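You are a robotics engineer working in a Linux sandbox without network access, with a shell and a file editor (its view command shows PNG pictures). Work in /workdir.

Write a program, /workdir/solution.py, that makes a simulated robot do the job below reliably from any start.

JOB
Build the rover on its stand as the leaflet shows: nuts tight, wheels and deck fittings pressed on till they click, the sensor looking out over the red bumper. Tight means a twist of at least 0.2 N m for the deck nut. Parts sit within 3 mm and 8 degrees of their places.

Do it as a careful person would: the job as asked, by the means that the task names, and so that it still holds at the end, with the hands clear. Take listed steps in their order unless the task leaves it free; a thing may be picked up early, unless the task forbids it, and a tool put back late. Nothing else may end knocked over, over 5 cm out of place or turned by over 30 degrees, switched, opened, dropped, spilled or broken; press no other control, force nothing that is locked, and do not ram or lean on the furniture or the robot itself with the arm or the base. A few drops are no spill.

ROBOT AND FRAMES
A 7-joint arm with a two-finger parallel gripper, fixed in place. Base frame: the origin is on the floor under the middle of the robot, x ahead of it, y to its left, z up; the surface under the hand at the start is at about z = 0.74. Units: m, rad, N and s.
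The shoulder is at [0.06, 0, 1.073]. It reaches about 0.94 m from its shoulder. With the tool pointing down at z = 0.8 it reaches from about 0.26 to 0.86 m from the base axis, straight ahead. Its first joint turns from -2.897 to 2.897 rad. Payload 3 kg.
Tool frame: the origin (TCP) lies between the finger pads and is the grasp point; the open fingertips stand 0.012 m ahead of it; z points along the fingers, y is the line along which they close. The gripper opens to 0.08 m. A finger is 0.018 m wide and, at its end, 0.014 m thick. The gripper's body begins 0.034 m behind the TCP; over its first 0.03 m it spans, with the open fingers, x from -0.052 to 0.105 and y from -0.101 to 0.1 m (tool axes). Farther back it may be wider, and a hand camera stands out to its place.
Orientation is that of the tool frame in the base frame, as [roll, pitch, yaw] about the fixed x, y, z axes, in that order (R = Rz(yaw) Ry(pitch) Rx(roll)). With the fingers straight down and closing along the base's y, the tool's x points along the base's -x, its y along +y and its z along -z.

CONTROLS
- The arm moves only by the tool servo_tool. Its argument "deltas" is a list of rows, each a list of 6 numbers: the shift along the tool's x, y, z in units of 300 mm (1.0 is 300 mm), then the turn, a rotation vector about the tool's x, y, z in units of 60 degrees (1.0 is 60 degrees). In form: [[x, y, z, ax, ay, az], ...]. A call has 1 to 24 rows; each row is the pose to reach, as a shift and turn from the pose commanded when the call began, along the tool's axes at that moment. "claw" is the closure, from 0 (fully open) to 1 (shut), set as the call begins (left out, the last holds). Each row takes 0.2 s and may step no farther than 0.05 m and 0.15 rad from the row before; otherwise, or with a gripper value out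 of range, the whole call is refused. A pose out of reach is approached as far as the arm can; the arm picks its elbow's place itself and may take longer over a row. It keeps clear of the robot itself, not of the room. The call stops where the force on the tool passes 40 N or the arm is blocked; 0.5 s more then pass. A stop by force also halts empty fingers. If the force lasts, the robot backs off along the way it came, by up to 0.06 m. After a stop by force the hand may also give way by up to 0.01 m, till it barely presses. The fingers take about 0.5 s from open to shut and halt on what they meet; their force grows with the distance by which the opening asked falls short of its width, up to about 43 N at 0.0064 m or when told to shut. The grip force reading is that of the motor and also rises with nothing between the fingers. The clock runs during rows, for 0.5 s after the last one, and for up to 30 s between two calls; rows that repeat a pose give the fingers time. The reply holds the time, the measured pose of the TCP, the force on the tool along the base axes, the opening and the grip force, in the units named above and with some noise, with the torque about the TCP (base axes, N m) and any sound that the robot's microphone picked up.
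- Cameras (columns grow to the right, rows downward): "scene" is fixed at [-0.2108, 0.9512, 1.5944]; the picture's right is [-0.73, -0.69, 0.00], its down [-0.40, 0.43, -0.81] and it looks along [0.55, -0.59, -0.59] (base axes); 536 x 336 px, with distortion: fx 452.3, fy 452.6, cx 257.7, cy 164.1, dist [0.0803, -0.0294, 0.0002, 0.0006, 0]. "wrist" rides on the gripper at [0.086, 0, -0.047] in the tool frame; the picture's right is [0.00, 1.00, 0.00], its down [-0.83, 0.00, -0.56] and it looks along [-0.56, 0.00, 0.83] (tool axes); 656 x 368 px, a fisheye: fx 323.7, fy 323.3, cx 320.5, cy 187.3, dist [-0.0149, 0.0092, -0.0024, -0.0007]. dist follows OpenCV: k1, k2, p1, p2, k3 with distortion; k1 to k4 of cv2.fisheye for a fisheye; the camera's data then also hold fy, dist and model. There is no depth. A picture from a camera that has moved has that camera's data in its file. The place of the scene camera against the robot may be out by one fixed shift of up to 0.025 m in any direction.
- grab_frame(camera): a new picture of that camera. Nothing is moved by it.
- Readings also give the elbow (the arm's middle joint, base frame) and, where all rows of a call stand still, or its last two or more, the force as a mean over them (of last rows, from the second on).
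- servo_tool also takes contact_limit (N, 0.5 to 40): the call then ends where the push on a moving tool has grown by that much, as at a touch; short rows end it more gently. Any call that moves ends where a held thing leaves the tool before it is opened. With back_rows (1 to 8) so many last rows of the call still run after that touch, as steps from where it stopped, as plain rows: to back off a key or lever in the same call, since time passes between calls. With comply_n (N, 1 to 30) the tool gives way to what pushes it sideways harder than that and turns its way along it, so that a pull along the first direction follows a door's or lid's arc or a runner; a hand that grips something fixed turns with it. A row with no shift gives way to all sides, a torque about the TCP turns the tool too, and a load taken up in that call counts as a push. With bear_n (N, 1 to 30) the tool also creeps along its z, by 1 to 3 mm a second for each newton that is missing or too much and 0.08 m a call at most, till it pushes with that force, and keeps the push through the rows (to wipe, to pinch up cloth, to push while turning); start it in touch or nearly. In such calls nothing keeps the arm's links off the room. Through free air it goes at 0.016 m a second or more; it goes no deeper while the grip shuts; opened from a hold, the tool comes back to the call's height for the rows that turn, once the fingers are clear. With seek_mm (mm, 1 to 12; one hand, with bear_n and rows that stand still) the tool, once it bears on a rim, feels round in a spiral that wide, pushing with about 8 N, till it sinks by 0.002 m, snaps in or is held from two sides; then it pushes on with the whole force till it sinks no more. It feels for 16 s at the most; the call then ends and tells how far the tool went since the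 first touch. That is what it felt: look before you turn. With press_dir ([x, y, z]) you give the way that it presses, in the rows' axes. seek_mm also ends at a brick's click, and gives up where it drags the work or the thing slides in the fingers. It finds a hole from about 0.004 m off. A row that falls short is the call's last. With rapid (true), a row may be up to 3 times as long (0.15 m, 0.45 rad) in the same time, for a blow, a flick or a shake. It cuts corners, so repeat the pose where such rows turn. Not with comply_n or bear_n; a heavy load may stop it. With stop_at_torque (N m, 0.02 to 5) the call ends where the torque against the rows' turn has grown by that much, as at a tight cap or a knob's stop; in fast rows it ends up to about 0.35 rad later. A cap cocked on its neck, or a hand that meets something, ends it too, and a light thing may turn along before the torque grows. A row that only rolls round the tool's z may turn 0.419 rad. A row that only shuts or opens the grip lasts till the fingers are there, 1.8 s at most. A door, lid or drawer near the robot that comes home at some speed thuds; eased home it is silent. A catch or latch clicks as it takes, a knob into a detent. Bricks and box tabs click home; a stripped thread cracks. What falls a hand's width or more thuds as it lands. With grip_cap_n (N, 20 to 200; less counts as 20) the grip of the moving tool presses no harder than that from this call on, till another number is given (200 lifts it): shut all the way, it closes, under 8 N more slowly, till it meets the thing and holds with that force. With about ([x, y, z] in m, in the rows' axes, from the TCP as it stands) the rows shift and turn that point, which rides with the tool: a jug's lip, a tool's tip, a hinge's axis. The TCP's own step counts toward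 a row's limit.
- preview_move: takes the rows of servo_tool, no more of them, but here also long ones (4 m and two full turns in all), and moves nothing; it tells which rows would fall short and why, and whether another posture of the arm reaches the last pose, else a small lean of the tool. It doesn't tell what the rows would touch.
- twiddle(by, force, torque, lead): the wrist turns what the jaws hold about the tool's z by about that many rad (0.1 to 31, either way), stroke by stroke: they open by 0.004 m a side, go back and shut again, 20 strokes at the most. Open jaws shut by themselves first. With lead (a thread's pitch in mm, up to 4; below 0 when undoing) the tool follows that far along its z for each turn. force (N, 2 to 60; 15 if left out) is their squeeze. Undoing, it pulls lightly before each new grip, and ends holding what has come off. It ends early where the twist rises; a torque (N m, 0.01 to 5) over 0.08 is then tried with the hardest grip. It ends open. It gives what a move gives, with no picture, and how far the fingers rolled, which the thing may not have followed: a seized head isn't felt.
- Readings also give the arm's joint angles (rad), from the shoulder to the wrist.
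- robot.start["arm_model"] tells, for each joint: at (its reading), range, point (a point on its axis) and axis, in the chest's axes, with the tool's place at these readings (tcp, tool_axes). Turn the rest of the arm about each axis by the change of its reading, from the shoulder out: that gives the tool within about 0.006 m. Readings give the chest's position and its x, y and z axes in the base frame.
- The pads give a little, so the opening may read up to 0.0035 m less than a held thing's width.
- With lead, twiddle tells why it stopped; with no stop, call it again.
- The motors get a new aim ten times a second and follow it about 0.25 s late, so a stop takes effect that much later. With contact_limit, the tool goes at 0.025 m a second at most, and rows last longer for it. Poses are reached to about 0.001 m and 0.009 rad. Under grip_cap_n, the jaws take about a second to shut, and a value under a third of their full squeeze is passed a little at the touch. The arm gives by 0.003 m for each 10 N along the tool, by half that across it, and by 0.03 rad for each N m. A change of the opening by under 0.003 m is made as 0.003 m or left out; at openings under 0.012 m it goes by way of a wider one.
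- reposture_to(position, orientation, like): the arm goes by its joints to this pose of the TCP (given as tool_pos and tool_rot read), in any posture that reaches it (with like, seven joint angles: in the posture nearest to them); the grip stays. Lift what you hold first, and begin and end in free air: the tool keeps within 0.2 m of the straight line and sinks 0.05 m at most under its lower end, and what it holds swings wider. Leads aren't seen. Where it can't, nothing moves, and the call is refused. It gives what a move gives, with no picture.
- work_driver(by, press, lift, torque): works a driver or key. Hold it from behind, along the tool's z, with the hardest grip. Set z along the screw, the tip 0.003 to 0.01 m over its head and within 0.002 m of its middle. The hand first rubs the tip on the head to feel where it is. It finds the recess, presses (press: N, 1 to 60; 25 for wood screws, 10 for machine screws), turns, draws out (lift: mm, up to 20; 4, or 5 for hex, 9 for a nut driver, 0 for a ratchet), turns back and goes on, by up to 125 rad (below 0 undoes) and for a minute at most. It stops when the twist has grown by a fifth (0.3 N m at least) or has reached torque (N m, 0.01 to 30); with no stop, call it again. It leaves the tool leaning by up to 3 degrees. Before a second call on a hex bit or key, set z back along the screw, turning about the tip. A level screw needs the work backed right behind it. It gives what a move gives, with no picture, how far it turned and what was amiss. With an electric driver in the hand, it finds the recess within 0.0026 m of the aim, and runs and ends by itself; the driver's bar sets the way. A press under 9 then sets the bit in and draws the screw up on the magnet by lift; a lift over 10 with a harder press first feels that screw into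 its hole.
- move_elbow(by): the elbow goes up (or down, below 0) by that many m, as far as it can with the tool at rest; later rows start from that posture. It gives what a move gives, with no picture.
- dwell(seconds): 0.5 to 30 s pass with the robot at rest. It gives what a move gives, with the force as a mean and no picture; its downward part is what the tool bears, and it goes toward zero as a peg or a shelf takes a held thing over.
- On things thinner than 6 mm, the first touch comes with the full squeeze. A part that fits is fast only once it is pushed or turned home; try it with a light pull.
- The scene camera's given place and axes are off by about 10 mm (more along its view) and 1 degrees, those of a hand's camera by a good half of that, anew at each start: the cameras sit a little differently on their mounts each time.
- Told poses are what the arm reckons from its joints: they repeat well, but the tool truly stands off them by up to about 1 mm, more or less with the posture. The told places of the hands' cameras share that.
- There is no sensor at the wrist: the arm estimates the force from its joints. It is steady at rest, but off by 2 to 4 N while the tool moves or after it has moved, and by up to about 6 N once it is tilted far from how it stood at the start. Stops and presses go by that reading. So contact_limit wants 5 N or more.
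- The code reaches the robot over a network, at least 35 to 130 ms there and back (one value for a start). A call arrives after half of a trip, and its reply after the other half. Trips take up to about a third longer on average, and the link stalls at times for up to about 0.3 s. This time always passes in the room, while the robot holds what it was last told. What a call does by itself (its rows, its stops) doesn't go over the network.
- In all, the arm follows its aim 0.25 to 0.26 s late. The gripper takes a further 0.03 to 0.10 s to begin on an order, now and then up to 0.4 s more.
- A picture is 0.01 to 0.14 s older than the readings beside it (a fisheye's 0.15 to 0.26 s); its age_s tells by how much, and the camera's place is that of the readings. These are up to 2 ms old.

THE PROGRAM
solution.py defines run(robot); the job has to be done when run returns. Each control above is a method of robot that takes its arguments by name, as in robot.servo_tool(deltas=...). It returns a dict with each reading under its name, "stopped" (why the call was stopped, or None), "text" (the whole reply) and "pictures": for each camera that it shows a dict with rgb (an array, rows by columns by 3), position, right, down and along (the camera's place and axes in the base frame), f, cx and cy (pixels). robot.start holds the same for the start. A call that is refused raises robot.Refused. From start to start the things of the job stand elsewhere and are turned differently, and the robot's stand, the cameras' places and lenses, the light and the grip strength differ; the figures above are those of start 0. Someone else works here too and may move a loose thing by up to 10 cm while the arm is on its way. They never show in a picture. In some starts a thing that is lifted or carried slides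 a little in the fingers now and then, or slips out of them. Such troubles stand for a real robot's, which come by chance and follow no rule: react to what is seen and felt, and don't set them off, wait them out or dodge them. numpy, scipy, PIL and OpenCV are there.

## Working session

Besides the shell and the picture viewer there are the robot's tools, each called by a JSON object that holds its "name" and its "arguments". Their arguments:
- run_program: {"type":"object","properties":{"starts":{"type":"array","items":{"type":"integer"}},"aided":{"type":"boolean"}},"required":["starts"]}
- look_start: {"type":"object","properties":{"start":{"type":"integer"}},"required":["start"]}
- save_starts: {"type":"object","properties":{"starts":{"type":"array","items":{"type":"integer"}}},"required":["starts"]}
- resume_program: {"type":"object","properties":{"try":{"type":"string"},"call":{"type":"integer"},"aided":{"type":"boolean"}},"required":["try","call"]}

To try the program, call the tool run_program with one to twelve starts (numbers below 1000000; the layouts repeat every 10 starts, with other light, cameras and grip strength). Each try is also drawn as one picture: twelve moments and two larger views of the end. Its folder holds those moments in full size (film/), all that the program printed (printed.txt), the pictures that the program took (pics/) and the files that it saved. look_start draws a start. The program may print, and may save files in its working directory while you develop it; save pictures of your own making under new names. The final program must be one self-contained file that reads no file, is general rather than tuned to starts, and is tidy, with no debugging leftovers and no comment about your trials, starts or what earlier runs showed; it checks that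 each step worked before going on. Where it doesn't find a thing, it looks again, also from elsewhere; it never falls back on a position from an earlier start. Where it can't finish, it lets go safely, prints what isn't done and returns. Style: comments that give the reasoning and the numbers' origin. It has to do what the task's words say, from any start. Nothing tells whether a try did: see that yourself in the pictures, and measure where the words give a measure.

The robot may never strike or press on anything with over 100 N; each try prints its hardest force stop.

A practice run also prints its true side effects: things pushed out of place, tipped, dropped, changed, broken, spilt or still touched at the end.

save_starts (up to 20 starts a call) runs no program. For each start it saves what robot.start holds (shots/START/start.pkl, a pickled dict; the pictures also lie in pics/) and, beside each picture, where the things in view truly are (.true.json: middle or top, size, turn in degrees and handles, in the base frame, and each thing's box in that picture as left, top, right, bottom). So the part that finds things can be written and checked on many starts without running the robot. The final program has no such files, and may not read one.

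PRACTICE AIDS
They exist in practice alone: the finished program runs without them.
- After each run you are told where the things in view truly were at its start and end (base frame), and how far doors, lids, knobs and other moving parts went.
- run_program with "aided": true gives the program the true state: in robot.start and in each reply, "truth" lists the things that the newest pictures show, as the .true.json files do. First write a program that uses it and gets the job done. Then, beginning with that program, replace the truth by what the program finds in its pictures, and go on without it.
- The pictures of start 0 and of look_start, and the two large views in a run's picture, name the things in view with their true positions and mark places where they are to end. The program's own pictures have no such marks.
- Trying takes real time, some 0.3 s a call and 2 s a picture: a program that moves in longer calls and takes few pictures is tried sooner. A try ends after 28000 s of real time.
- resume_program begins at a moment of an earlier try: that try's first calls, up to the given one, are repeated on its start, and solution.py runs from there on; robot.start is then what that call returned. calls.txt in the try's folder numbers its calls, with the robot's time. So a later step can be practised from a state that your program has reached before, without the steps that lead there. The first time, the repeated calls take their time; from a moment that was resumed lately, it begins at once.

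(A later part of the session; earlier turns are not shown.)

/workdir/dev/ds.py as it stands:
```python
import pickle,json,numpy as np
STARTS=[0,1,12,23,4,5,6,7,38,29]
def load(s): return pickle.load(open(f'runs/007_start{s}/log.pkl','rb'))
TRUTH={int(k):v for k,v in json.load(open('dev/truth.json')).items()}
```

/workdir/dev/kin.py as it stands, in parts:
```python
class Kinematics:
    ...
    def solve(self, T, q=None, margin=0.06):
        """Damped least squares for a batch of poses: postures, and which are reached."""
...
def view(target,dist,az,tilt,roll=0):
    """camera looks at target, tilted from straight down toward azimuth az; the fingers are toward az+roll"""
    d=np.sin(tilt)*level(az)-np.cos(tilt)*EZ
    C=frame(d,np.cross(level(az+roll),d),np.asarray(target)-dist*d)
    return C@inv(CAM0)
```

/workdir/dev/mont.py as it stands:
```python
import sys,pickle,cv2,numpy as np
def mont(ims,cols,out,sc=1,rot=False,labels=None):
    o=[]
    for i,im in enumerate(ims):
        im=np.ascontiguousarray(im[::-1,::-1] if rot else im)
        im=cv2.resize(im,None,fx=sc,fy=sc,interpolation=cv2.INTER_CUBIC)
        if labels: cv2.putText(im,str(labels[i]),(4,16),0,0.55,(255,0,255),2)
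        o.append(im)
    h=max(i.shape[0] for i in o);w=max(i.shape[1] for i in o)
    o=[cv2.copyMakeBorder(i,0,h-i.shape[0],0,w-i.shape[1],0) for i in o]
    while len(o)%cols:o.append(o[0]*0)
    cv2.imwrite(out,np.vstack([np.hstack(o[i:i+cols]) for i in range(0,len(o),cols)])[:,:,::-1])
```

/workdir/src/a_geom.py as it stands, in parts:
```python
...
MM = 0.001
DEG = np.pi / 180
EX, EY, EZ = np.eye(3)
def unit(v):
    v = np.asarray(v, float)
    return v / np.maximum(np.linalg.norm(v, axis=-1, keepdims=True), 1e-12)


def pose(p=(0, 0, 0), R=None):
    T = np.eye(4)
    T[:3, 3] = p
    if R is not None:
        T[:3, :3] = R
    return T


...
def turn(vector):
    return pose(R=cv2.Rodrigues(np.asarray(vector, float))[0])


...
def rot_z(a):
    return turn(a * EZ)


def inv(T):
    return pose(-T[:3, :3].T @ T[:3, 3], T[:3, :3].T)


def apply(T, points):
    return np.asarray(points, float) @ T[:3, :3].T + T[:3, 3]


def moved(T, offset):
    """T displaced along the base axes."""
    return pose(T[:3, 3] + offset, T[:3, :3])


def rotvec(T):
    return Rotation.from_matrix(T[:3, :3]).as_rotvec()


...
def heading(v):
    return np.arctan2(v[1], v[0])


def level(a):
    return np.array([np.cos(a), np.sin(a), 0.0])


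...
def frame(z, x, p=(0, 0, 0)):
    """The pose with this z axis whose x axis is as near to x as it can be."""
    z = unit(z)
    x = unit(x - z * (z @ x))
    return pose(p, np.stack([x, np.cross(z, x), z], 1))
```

View /workdir/v/a.png

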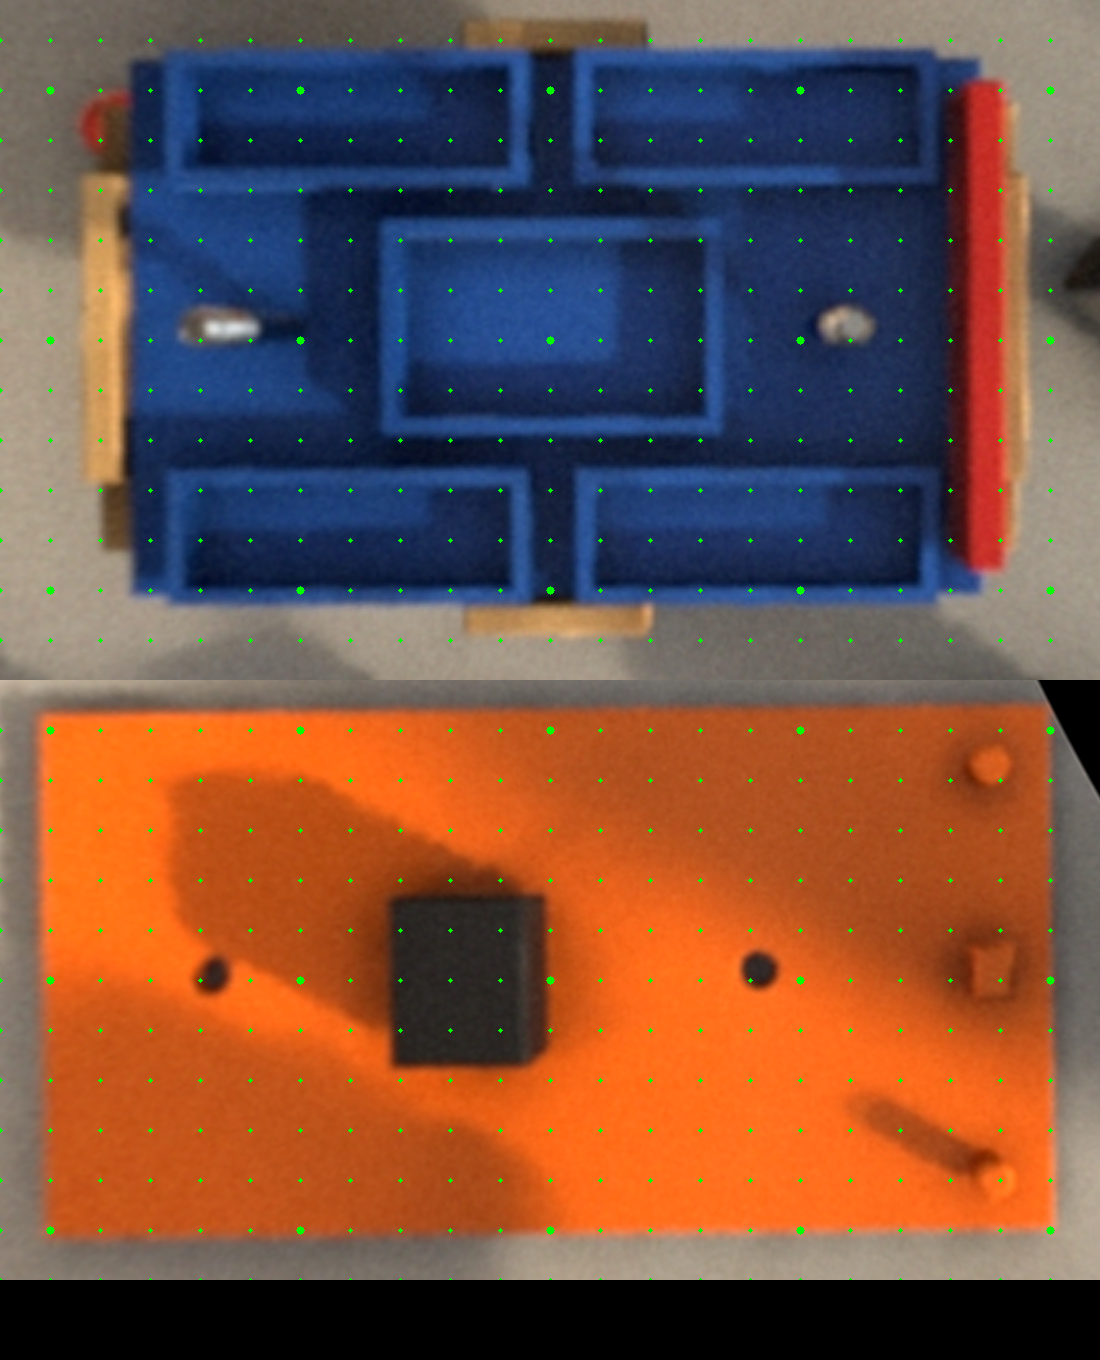

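View /workdir/v/b.png

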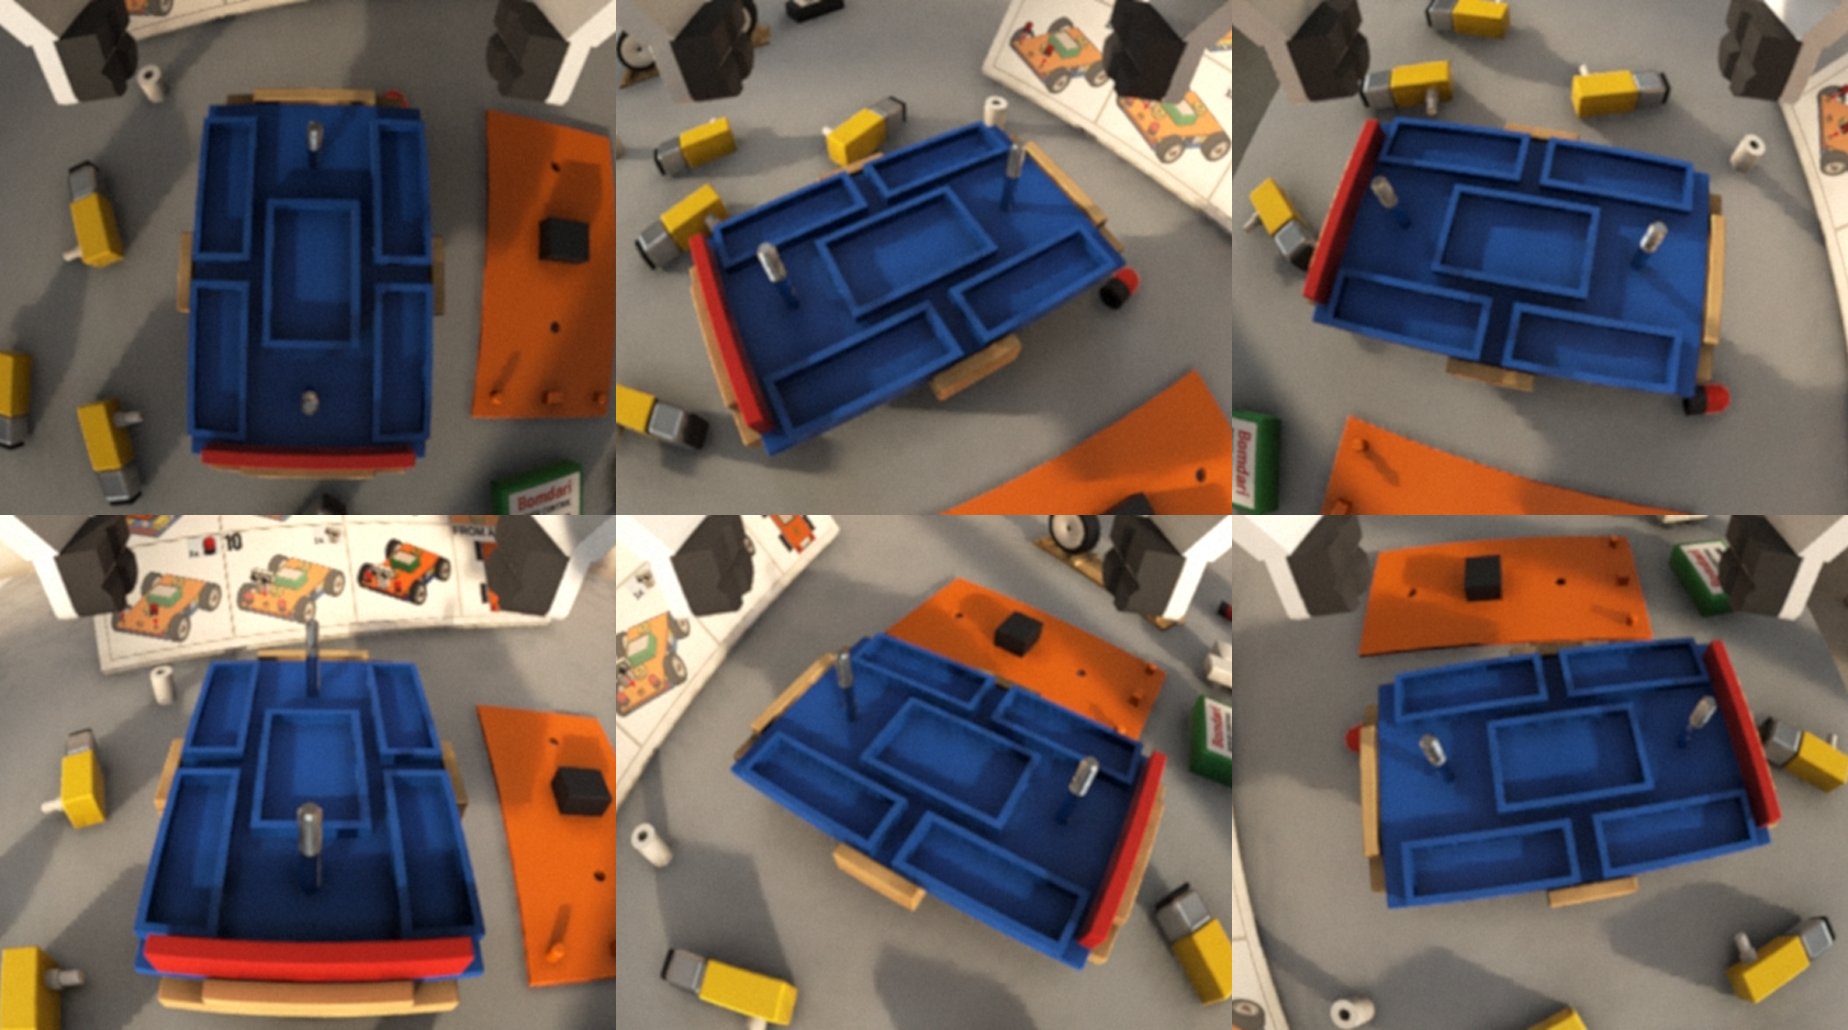

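```bash
cd /workdir; cat > src/b_solid.py <<'EOF'


# ---------------------------------------------------------------------------
# Solids.  Every thing is a few boxes, rods and balls.  The same shapes serve
# to predict edges in a picture and to keep the hand clear.
# ---------------------------------------------------------------------------
TABLE_Z = 0.74

# Colours (R, G, B) of upward faces in a picture scaled so that the table is 1, 1, 1.
PAINT = {
    "table": (1.0, 1.0, 1.0),
    "blue": (0.25, 0.5, 1.05),
    "orange": (1.55, 0.66, 0.17),
    "red": (1.4, 0.25, 0.22),
    "yellow": (1.5, 1.15, 0.2),
    "brass": (1.15, 0.78, 0.12),
    "green": (0.2, 0.75, 0.28),
    "wood": (1.3, 1.0, 0.6),
    "black": (0.3, 0.3, 0.3),
    "white": (1.4, 1.4, 1.38),
    "steel": (1.2, 1.2, 1.2),
    "hand": (0.5, 0.5, 0.5),
}
COLOUR = {name: i for i, name in enumerate(PAINT)}
RGB = np.array(list(PAINT.values()))


class Solid:
    def __init__(self, kind, colour, T, half, bevel=0.0):
        self.kind, self.colour, self.T = kind, COLOUR[colour], T
        self.half, self.bevel = np.asarray(half, float), bevel
        self.radius = np.linalg.norm(self.half)

    def distance(self, p):
        """Signed distance of points given in the solid's own frame."""
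        if self.kind == "ball":
            return np.linalg.norm(p, axis=-1) - self.half[0]
        if self.kind == "rod":
            q = np.stack([np.hypot(p[..., 0], p[..., 1]), np.abs(p[..., 2])], -1) - self.half[1:]
        else:
            q = np.abs(p) - self.half
        return np.linalg.norm(np.maximum(q, 0), axis=-1) + np.minimum(q.max(-1), 0)

    def hit(self, o, d):
        """Depth (inf for a miss) and normal where the rays from o along d enter."""
        d = np.where(np.abs(d) < 1e-9, 1e-9, d)
        t0, t1 = (-self.half - o) / d, (self.half - o) / d
        near, far = np.minimum(t0, t1), np.maximum(t0, t1)
        normal = -np.sign(d) * np.eye(3)[near.argmax(1)]
        near, far = near.max(1), far.min(1)
        if self.kind != "box":
            round_axes = np.array([1, 1, self.kind == "ball"])
            e, c = d * round_axes, o * round_axes
            a, b = (e * e).sum(1), e @ c
            root = b * b - a * (c @ c - self.half[0] ** 2)
            width = np.sqrt(np.maximum(root, 0))
            enter, leave = (-b - width) / a, (-b + width) / a
            side = enter >= near
            normal[side] = (c + e[side] * enter[side, None]) / self.half[0]
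            near, far = np.maximum(near, enter), np.where(root > 0, np.minimum(far, leave), -1)
        return np.where((near < far) & (near > 0), near, np.inf), normal

    def edges(self, step):
        """Points along the fixed edges, with the normals of the two faces that meet there."""
        rows = [np.zeros((0, 9))]
        if self.kind == "box":
            for a, s, t in itertools.product(range(3), (-1, 1), (-1, 1)):
                along, n1, n2 = np.roll(np.eye(3), -a, 0) * [[1], [s], [t]]
                u = spread(self.half[a] - self.bevel, step)
                p = (n1 + n2) * self.half + np.outer(u, along)
                rows.append(np.hstack([p, np.tile(np.r_[n1, n2], (len(p), 1))]))
        elif self.kind == "rod":
            out = ring(max(12, int(2 * np.pi * self.half[0] / step)))
            for s in (-1, 1):
                rows.append(np.hstack([(out + s * EZ) * self.half, out, np.tile(s * EZ, (len(out), 1))]))
        return np.vstack(rows)

    def limb(self, eye, step):
        """Points and tangents where the round surface turns away from the eye."""
        r = self.half[0]
        if self.kind == "ball":
            F = frame(eye, np.array([0.6, 0.48, 0.64]))[:3, :3]
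            out = ring(int(2 * np.pi * r / step))
            return r * out @ F.T, np.cross(EZ, out) @ F.T
        reach = np.hypot(eye[0], eye[1])
        if self.kind == "box" or reach <= r:
            return np.zeros((0, 3)), np.zeros((0, 3))
        u = np.outer(spread(self.half[2] - self.bevel, step), EZ)
        p = np.vstack([r * level(heading(eye) + s * np.arccos(r / reach)) + u for s in (-1, 1)])
        return p, np.tile(EZ, (len(p), 1))

    def skin(self, step):
        """Points all over the surface, corners included."""
        if self.kind == "box":
            axes = [np.linspace(-h, h, int(2 * h / step) + 2) for h in self.half]
            p = np.stack(np.meshgrid(*axes), -1).reshape(-1, 3)
            return p[(np.abs(p) > self.half - 1e-9).any(1)]
        r, h = self.half[1:]
        out = ring(max(8, int(2 * np.pi * r / step)))
        if self.kind == "ball":
            return np.vstack([r * (out * np.cos(a) + EZ * np.sin(a)) for a in np.linspace(-1.4, 1.4, 7)])
        side = [r * out + z * EZ for z in np.linspace(-h, h, int(2 * h / step) + 2)]
        ends = [k * ring(max(3, int(2 * np.pi * k / step))) + z * EZ
                for k in np.arange(r - step, 0, -step) for z in (-h, h)]
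        return np.vstack(side + ends)


def spread(half, step):
    n = int(2 * half / step + 0.3)
    return (np.arange(n) - (n - 1) / 2) * step


def ring(n):
    a = np.arange(n) * 2 * np.pi / n
    return np.stack([np.cos(a), np.sin(a), 0 * a], 1)


def box(colour, x, y, z, bevel=0.0):
    """Each extent is (from, to) in mm, or one number for -it to +it."""
    low, high = np.array([sorted(e) if np.ndim(e) else (-e, e) for e in (x, y, z)]).T * MM
    return Solid("box", colour, pose((low + high) / 2), (high - low) / 2, bevel * MM)


def rod(colour, radius, axis, span, at=(0, 0, 0), bevel=0.0):
    middle = (np.array(at) + np.mean(span) * axis) * MM
    half = np.array([radius, radius, np.ptp(span) / 2]) * MM
    return Solid("rod", colour, frame(axis, np.roll(axis, 1), middle), half, bevel * MM)


def ball(colour, radius, at):
    return Solid("ball", colour, pose(np.array(at) * MM), [radius * MM] * 3)


class Shape:
    def __init__(self, *solids):
        self.solids = solids
        self.points = np.vstack([apply(s.T, s.skin(4 * MM)) for s in solids])
        low, high = self.points.min(0), self.points.max(0)
        self.middle = (low + high) / 2
        self.radius = np.linalg.norm(self.points - self.middle, axis=1).max()
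        self.step = np.clip(self.radius / 20, 1.2 * MM, 3 * MM)
        self.edges = [s.edges(self.step) for s in solids]

    def outline(self, eye):
        """Edge points that face the eye: sharp corner, rounded place, tangent, solid's number."""
        rows = []
        for i, (solid, edges) in enumerate(zip(self.solids, self.edges)):
            e = apply(inv(solid.T), eye)
            p, n1, n2 = np.split(edges, 3, 1)
            f1, f2 = (n1 * (e - p)).sum(1, keepdims=True), (n2 * (e - p)).sum(1, keepdims=True)
            # On a rounded edge the outline lies where the normal is square to the view.
            m = unit(np.where(f1 * f2 < 0, n1 * np.abs(f2) + n2 * np.abs(f1), n1 + n2))
            keep = np.maximum(f1, f2)[:, 0] > 0
            limb, along = solid.limb(e, self.step)
            sharp = np.vstack([p[keep], limb])
            true = np.vstack([(p + solid.bevel * (m - n1 - n2))[keep], limb])
            along = np.vstack([np.cross(n1, n2)[keep], along]) @ solid.T[:3, :3].T
            rows.append(np.c_[apply(solid.T, sharp), apply(solid.T, true), along, np.full(len(sharp), i)])
        rows = np.vstack(rows)
        return rows[:, 0:3], rows[:, 3:6], rows[:, 6:9], rows[:, 9].astype(int)


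class Body:
    """A shape at a pose in the base frame."""

    def __init__(self, shape, T):
        self.shape, self.T = shape, T

    @property
    def middle(self):
        return apply(self.T, self.shape.middle)

    def distance(self, points):
        p = apply(inv(self.T), points)
        return np.min([s.distance(apply(inv(s.T), p)) for s in self.shape.solids], 0)


def cast(bodies, eye, rays):
    """First hit of each ray: depth, colour, normal, and the numbers of the body and its solid."""
    n = len(rays)
    depth = np.where(rays[:, 2] < 0, (TABLE_Z - 0.005 - eye[2]) / np.minimum(rays[:, 2], -1e-6), 9.0)
    colour, normal, owner = np.zeros(n, int), np.tile(EZ, (n, 1)), np.full((n, 2), -1)

    def passing(middle, radius):
        v = middle - eye
        return np.flatnonzero(rays @ v > np.sqrt(max(v @ v - radius ** 2, 0)) - 1e-9 - (v @ v < radius ** 2))

    for b, body in enumerate(bodies):
        if not len(passing(body.middle, body.shape.radius)):
            continue
        for s, solid in enumerate(body.shape.solids):
            T = body.T @ solid.T
            i = passing(T[:3, 3], solid.radius)
            if len(i):
                t, face = solid.hit((eye - T[:3, 3]) @ T[:3, :3], rays[i] @ T[:3, :3])
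                first = t < depth[i]
                i = i[first]
                depth[i], colour[i], owner[i] = t[first], solid.colour, (b, s)
                normal[i] = face[first] @ T[:3, :3].T
    return depth, colour, normal, owner
EOF
cat > src/c_shapes.py <<'EOF'


def pocket(x, y, length, width):
    a, b, h = length / 2, width / 2, (0, 5)
    return [box("blue", (x - a - 3, x + a + 3), (y + s * b, y + s * (b + 3)), h) for s in (-1, 1)] + \
           [box("blue", (x + s * a, x + s * (a + 3)), (y - b, y + b), h) for s in (-1, 1)]


CORNERS = list(itertools.product((1, -1), (1, -1)))
CHASSIS = Shape(
    box("blue", 84, 52, (-4, 0)),
    box("red", (78, 84), 45, (0, 14), 1),
    *pocket(0, 0, 59.6, 35.6),
    *[wall for sx, sy in CORNERS for wall in pocket(40 * sx, 40 * sy, 63.6, 20.2)],
    *[rod("blue", 2.5, EZ, (0, 20), (52 * s, 0, 0)) for s in (1, -1)],
    *[rod("steel", 3, EZ, (20, 40), (52 * s, 0, 0), 2) for s in (1, -1)])
STAND = Shape(
    box("wood", 91, 44, (-12, -4)),
    box("wood", 70, 30, (-54, -12)),
    box("wood", 18, 59, (-12, -4)),
    *[box("wood", (85 * s, 91 * s), 30, (-4, 2)) for s in (1, -1)],
    *[box("wood", 18, (53 * s, 59 * s), (-4, 2)) for s in (1, -1)])
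DECK = Shape(
    box("orange", (-84, 108), 50, (0, 3)),
    box("black", 12, 15, (3, 20), 1),
    *[rod("black", 3.5, EZ, (2.9, 3.02), (52 * s, 0, 0)) for s in (1, -1)],
    *[rod("orange", 3.5, EZ, (3, 11), (96, 39 * s, 0)) for s in (1, -1)],
    box("orange", (92, 100), 5, (3, 11)))
PACK = Shape(box("black", 29, 17, 9.5, 1.5), box("white", 20, 13, (9.4, 9.52)))
MOTOR = Shape(
    box("yellow", (-31, 9), 9.3, 11, 1),
    box("steel", (9, 28), 9, 10, 3),
    box("black", (28, 31), 8, 9, 1),
    rod("white", 3.5, EY, (9.3, 15), (-21, 0, 0)),
    rod("white", 2.7, EY, (15, 25.5), (-21, 0, 0)))
SPACER = Shape(rod("white", 7.2, EZ, (-11, 11)), rod("black", 3.3, EZ, (-11.02, 11.02)))
NUT = Shape(rod("brass", 13, EZ, (-7, 7)), rod("black", 3, EZ, (-7.02, 7.02)))
WHEEL = Shape(
    rod("black", 28, EZ, (-10, 10), bevel=2),
    rod("white", 20, EZ, (-10.02, 10.02)),
    rod("black", 2.8, EZ, (-10.04, 0)),
    rod("red", 4, EZ, (0, 11)))
CRADLE = Shape(
    box("wood", 85, 20, (0, 5)),
    *[box("wood", (50 * s + 20 * t - 3, 50 * s + 20 * t + 3), 20, (5, 10)) for s, t in CORNERS])
CONTROL = Shape(box("green", 22, 28, 11, 1.5), box("white", 18, 24, (10.9, 11.02)))
BEACON = Shape(rod("black", 8, EZ, (0, 9)), rod("red", 8, EZ, (9, 16)), ball("red", 7.98, (0, 0, 16)))
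SENSOR = Shape(
    box("white", 10, 11, (0, 24), 1),
    box("white", (-10, 4), 23, (24, 42), 1.5),
    *[rod("black", 7, EX, (4, 12), (0, 12 * s, 33)) for s in (1, -1)])
EOF
cat > src/d_picture.py <<'EOF'


# ---------------------------------------------------------------------------
# Pictures, and fitting the shapes' edges to them
# ---------------------------------------------------------------------------
# Rows: brightness (played down, since shadows change it), red-green, yellow-blue.
OPPONENT = np.array([[0.33, 0.33, 0.33], [0.7, -0.7, 0.0], [0.4, 0.4, -0.8]], np.float32)


class Picture:
    def __init__(self, data):
        self.focal = np.array([data["f"], data["fy"]])
        self.centre = np.array([data["cx"], data["cy"]])
        self.dist, self.fisheye = np.array(data["dist"], float), data["model"] == "fisheye"
        self.T = self.told = frame(data["along"], data["right"], data["position"])
        rgb = data["rgb"].astype(np.float32)
        self.size = np.array(rgb.shape[1::-1])
        # The grey table fills most of any picture: its colour gives the cast and the exposure.
        sample = rgb[::4, ::4].reshape(-1, 3)
        grey = (np.ptp(sample, axis=1) < 0.3 * sample.max(1)) & (sample.max(1) > 45)
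        self.rgb = rgb / np.median(sample[grey] if grey.any() else sample + 1, 0)
        self.channels = self.rgb @ OPPONENT.T
        self.hand = []

    @property
    def eye(self):
        return self.T[:3, 3]

    def project(self, points):
        p = (points - self.eye) @ self.T[:3, :3]
        r, k = np.maximum(np.hypot(p[..., 0], p[..., 1]), 1e-9), self.dist
        if self.fisheye:
            a = np.minimum(np.arctan2(r, p[..., 2]), 1.4)
            a = a * np.polyval([k[3], k[2], k[1], k[0], 1], a * a)
        else:
            a = np.minimum(r / np.maximum(p[..., 2], 1e-6), 1.3)
            a = a * np.polyval([k[4], k[1], k[0], 1], a * a)
        return self.centre + self.focal * p[..., :2] * (a / r)[..., None]

    def rays(self, pixels):
        n = ((np.asarray(pixels, float) - self.centre) / self.focal).reshape(-1, 1, 2)
        undo = cv2.fisheye.undistortPoints if self.fisheye else cv2.undistortPoints
        n = undo(n, np.eye(3), self.dist).reshape(-1, 2)
        return unit(np.c_[n, np.ones(len(n))] @ self.T[:3, :3].T)

    def on_plane(self, pixels, z):
        d = self.rays(pixels)
        return self.eye + d * ((z - self.eye[2]) / np.minimum(d[:, 2:], -0.05))

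    def inside(self, pixels, border=4):
        # The fisheye's image circle ends 1.08 rad off its axis.
        lit = np.linalg.norm((pixels - self.centre) / self.focal, axis=-1) < 1.03
        return lit & (pixels >= border).all(-1) & (pixels < self.size - 1 - border).all(-1)


def sample(image, pixels):
    flat = pixels.reshape(-1, 2).astype(np.float32)
    grid = np.resize(flat, (len(flat) // 512 + 1, 512, 2))
    values = cv2.remap(image, grid, None, cv2.INTER_LINEAR, borderMode=cv2.BORDER_REPLICATE)
    return values.reshape(-1, *image.shape[2:])[:len(flat)].reshape(pixels.shape[:-1] + image.shape[2:])


class Edges:
    """The edges of one body that a picture should show, with the change of colour across each."""

    def __init__(self, picture, body, others):
        self.picture, self.body = picture, body
        sharp, true, along, solid = body.shape.outline(apply(inv(body.T), picture.eye))
        points, along = apply(body.T, sharp), along @ body.T[:3, :3].T
        pixels = picture.project(points)
        tangent = picture.project(points + MM * along) - pixels
        length = np.linalg.norm(tangent, axis=1)
        span = np.linalg.norm(points - picture.eye, axis=1)
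        keep = picture.inside(pixels) & (length * span > 0.3 * MM * picture.focal[0])
        self.points, self.solid = true[keep], solid[keep]
        self.normal = unit(tangent[keep]) @ [[0, 1], [-1, 0]]
        self.change, self.weight, self.colours = np.zeros((0, 3)), np.zeros(0), np.zeros((0, 2), int)
        if not keep.any():
            return
        # Rays close by and a blur's width off, on both sides, tell what meets at the edge.
        probes = pixels[keep] + np.array([-2.6, -0.4, 0.4, 2.6])[:, None, None] * self.normal
        hits = cast([body] + list(others) + picture.hand, picture.eye, picture.rays(probes))
        depth, colour, normal, owner = (h.reshape(4, keep.sum(), *h.shape[1:]) for h in hits)
        own = ((owner[1:3, :, 0] == 0) & (owner[1:3, :, 1] == self.solid)).any(0)
        seen = own & (depth[1:3].min(0) > span[keep] - 2 * MM) & (colour != COLOUR["hand"]).all(0)
        # Upright faces get less light, and so does what lies behind an edge.
        shade = 0.72 + 0.28 * normal[..., 2]
        shade *= np.where(depth > span[keep] + 3.5 * MM, np.where(colour == 0, 0.92, 0.72), 1)
        expected = RGB[colour] * shade[..., None] @ OPPONENT.T
        change = expected[2] - expected[1]
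        size = np.linalg.norm(change, axis=1)
        crowd = np.linalg.norm(expected[[0, 3]] - expected[[1, 2]], axis=2).sum(0)
        weight = np.minimum(size / 0.4, 1) / (1 + (3 * crowd / (size + 1e-6)) ** 2)
        weight *= np.minimum(length[keep] * body.shape.step / MM / 3, 1)  # points 3 px apart count fully
        seen &= (size > 0.08) & (weight > 0.03)
        self.points, self.solid, self.normal = self.points[seen], self.solid[seen], self.normal[seen]
        self.change, self.weight, self.colours = unit(change[seen]), weight[seen], colour[1:3].T[seen]

    def pixels(self):
        return self.picture.project(apply(self.body.T, self.points))

    def search(self, reach):
        """Find each edge within reach (px) of where it is expected."""
        steps = np.arange(-2 * int(reach + 2.5), 2 * int(reach + 2.5) + 1) / 2
        start = self.pixels()
        line = start[:, None] + steps[:, None] * self.normal[:, None]
        side = (self.normal @ [[0, 1], [-1, 0]])[:, None]
        profile = sum(sample(self.picture.channels, line + k * side) for k in (-1, 0, 1)) / 3
        value = np.einsum("nsc,nc->ns", profile, self.change)
        slope = (value[:, 3:-1] - value[:, 1:-3] + value[:, 4:] - value[:, :-4]) / 3
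        left, peak, right, at = slope[:, :-2], slope[:, 1:-1], slope[:, 2:], steps[3:-3]
        merit = np.where((peak >= left) & (peak > right), peak, 0) * np.exp(-(at / reach) ** 2)
        i, j = np.arange(len(merit)), merit.argmax(1)
        left, peak, right = left[i, j], peak[i, j], right[i, j]
        offset = at[j] + np.clip(0.25 * (right - left) / np.maximum(2 * peak - left - right, 1e-6), -0.5, 0.5)
        self.found = start + offset[:, None] * self.normal
        # The grain makes slopes of about 0.01 a pixel.
        self.strength = np.clip((peak - 0.012) / 0.04, 0, 1) * (merit[i, j] > 0)

    def misfit(self):
        return ((self.found - self.pixels()) * self.normal).sum(1)

    def jacobian(self, T):
        """Pixels along the normal for a twist of the body, given in the frame T."""
        points = apply(self.body.T, self.points)
        shifted = self.picture.project(points + 1e-5 * T[:3, :3].T[:, None]) - self.picture.project(points)
        slope = (shifted * self.normal).sum(2).T / 1e-5
        return np.hstack([slope, np.cross(apply(inv(T), points), slope)])


def twist(x):
    return pose(x[:3]) @ turn(x[3:])


def agreement(edges):
    """The share of the expected edges that the pictures show in place, and their total weight."""
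    total = sum(e.weight.sum() for e in edges)
    met = sum((e.weight * e.strength * np.exp(-(e.misfit() / 1.3) ** 2)).sum() for e in edges)
    return met / max(total, 1e-6), total


def fit(body, pictures, others, slack, axes=None, reaches=(6, 4, 3, 2, 2)):
    """Move the body so that its edges meet those of the pictures.

    slack holds how far it may be expected to shift along and turn about the three
    axes (default: the base's), about its middle.  Returns the agreement and its weight."""
    home = body.T
    F = pose(body.middle, None if axes is None else axes[:3, :3])
    x = np.zeros(6)
    for k, reach in enumerate(reaches):
        if k in (0, len(reaches) - 3):
            edges = [e for e in (Edges(p, body, others) for p in pictures) if len(e.points)]
        for e in edges:
            e.search(reach)
        for _ in range(3):
            H = np.diag(1 / np.maximum(slack, 1e-7) ** 2)
            g = -H @ x
            for e in edges:
                r, J = e.misfit(), e.jacobian(moved(F, F[:3, :3] @ x[:3]))
                w = e.weight * e.strength / (1 + (r / (0.3 * reach)) ** 2) ** 2
                H, g = H + J.T @ (w[:, None] * J), g + J.T @ (w * r)
            x = x + np.linalg.solve(H, g)
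            body.T = F @ twist(x) @ inv(F) @ home
    return agreement(edges)


def calibrate(bodies, pictures, others, mount):
    """Fit the bodies, which stand level, and the camera's mount together.  Returns the mount.

    The told place of the camera is off by about 6 mm and 0.6 degrees, always alike.  Each
    picture is also off by a little of its own, since the arm's readings are not exact."""
    nb = 6 * len(bodies)
    slack = np.r_[[8 * MM] * 3, [1 * DEG] * 3,
                  np.tile([1, 1, 1, 1e-5, 1e-5, 1], len(bodies)),
                  np.tile([0.15 * MM] * 3 + [0.03 * DEG] * 3, len(pictures))]
    x = np.r_[mount[:3, 3], rotvec(mount), np.zeros(len(slack) - 6)]
    homes = [b.T for b in bodies]
    for reach in (14, 10, 7, 5, 3, 2, 2):
        edges = [(i, j, Edges(p, b, [o for o in bodies + others if o is not b]))
                 for i, b in enumerate(bodies) for j, p in enumerate(pictures)]
        edges = [item for item in edges if len(item[2].points)]
        for _, _, e in edges:
            e.search(reach)
        for _ in range(3):
            H = np.diag(1 / slack ** 2)
            g = -H @ x
            for i, j, e in edges:
                r, camera = e.misfit(), -e.jacobian(e.picture.T)
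                J = np.hstack([camera, e.jacobian(pose(e.body.T[:3, 3])), camera])
                k = np.r_[0:6, 6 + 6 * i:12 + 6 * i, 6 + nb + 6 * j:12 + nb + 6 * j]
                w = e.weight * e.strength / (1 + (r / (0.3 * reach)) ** 2) ** 2
                H[np.ix_(k, k)] += J.T @ (w[:, None] * J)
                g[k] += J.T @ (w * r)
            x = x + np.linalg.solve(H, g)
            for body, home, d in zip(bodies, homes, x[6:6 + nb].reshape(-1, 6)):
                body.T = pose(home[:3, 3] + d[:3], turn(d[3:])[:3, :3] @ home[:3, :3])
            for picture, d in zip(pictures, x[6 + nb:].reshape(-1, 6)):
                picture.T = picture.told @ twist(x[:6]) @ twist(d)
    print('views', np.round(x[6 + nb:].reshape(-1, 6)*1000,2).std(0).round(2))
    return twist(x[:6]), agreement([e for i, _, e in edges if i == 0])[0]
EOF
cat > dev/lib.py <<'EOF'
import sys,glob,pickle,json; sys.path.insert(0,'dev')
for f in sorted(glob.glob('src/[a-y]_*.py')): exec(compile(open(f).read(),f,'exec'))
from mont import mont
from ds import *
np.set_printoptions(suppress=True,linewidth=170,precision=3)
def overlay(p,bodies,others=(),sc=4,pad=15,gain=120,found=True):
    E=[Edges(p,b,[o for o in list(bodies)+list(others) if o is not b]) for b in bodies]; E=[e for e in E if len(e.points)]
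    U=p.project(np.vstack([apply(b.T,b.shape.points) for b in bodies]))
    lo=np.clip(U.min(0)-pad,0,p.size-20).astype(int);hi=np.clip(U.max(0)+pad,lo+20,p.size).astype(int)
    im=np.clip(p.rgb[lo[1]:hi[1],lo[0]:hi[0]]*gain,0,255).astype(np.uint8)
    im=cv2.resize(im,None,fx=sc,fy=sc,interpolation=cv2.INTER_CUBIC)
    for e in E:
        e.search(2); r=e.misfit()
        for u,w,s,m in zip(e.pixels(),e.weight,e.strength,r):
            c=(0,255,0) if s>0.3 and abs(m)<0.7 else (255,0,255)
            cv2.circle(im,tuple((((u-lo+0.5)*sc-0.5)*4).astype(int)),5 if w>0.3 else 2,c,-1,cv2.LINE_AA,2)
    return im
EOF
cat > dev/t1.py <<'EOF'
exec(open('dev/lib.py').read())
LAY=json.load(open('dev/layouts.json'))
out={}
for s in STARTS:
    L=load(s);P=[Picture(l[1]['pictures']['wrist']) for l in L if l[0]=='chassis']
    p=P[0];m=((p.rgb[...,2]>1.6*p.rgb[...,0])|((p.rgb[...,0]>3.5*p.rgb[...,1])&(p.rgb[...,0]>0.6))).astype(np.uint8)
    m=cv2.morphologyEx(m,cv2.MORPH_CLOSE,np.ones((5,5)))
    n,lab,st,ce=cv2.connectedComponentsWithStats(m);k=1+np.argmax(st[1:,4])
    Q=p.on_plane(np.argwhere(lab==k)[:,::-1],0.797)[:,:2].astype(np.float32)
    c,wh,a=cv2.minAreaRect(Q); a=a*DEG+(np.pi/2 if wh[0]<wh[1] else 0)
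    if level(a)[:2]@c>0:a+=np.pi
    b=Body(CHASSIS,pose([*c,0.794])@rot_z(a)); t=time.time()
    M,ag=calibrate([b],P,[Body(STAND,b.T)],np.eye(4))
    print(s,M[:3,3]*1000,rotvec(M)*1000,b.T[:3,3].round(4),heading(b.T[:,0])/DEG,round(ag,2),round(time.time()-t,1))
    out[s]=(M,b.T,[p.T for p in P])
    if s==1: mont([overlay(p,[b,Body(STAND,b.T)],sc=2.6,gain=170) for p in P[:4]],2,'v/a.png')
pickle.dump(out,open('dev/cal.pkl','wb'))
EOF
python3 dev/t1.py
```

```text
views [0.07 0.03 0.06 0.11 0.19 0.05]
0 [2.012 0.384 4.672] [-0.854 -3.766 13.492] [0.455 0.181 0.795] 179.62126271576236 0.69 2.6
views [0.04 0.08 0.03 0.17 0.1  0.04]
1 [-4.555 -0.836 -1.074] [-1.33   0.077  0.685] [0.619 0.096 0.795] -134.74798790530622 0.69 2.5
views [0.06 0.01 0.06 0.03 0.17 0.03]
12 [ 1.004 -0.255  7.684] [ 0.275  3.395 -1.899] [0.336 0.448 0.795] -134.75724512075763 0.63 2.5
views [0.04 0.04 0.05 0.14 0.13 0.07]
23 [-3.51  -1.921  7.641] [-1.831 10.108 -5.12 ] [0.406 0.52  0.795] -135.17924459165152 0.67 2.0
views [0.03 0.09 0.04 0.18 0.11 0.06]
4 [ 0.355  4.514 -1.436] [-4.463  0.511 -0.418] [0.406 0.449 0.796] -135.14219064997138 0.69 2.1
views [0.09 0.05 0.06 0.15 0.25 0.06]
5 [-0.317 -1.109  0.015] [5.607 3.732 6.241] [0.335 0.519 0.795] -135.13422989620238 0.7 1.9
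views [0.13 0.06 0.05 0.16 0.32 0.02]
6 [-1.494  3.973  3.003] [ 0.497 16.35  19.219] [0.408 0.447 0.793] -135.17818570362516 0.46 2.2
views [0.04 0.04 0.04 0.11 0.11 0.05]
7 [4.162 5.16  2.182] [ 8.728  0.273 -2.026] [0.476 0.519 0.795] -135.29368139813818 0.68 2.0
views [0.05 0.05 0.06 0.15 0.18 0.05]
38 [-4.773  0.092 -5.841] [-0.182  2.159 -1.179] [0.406 0.52  0.795] -135.38248937654234 0.7 2.0
views [0.06 0.04 0.05 0.15 0.19 0.04]
29 [-0.162 -3.734 -0.145] [4.46  6.664 2.483] [0.478 0.449 0.795] -134.84158720515077 0.7 2.1
```

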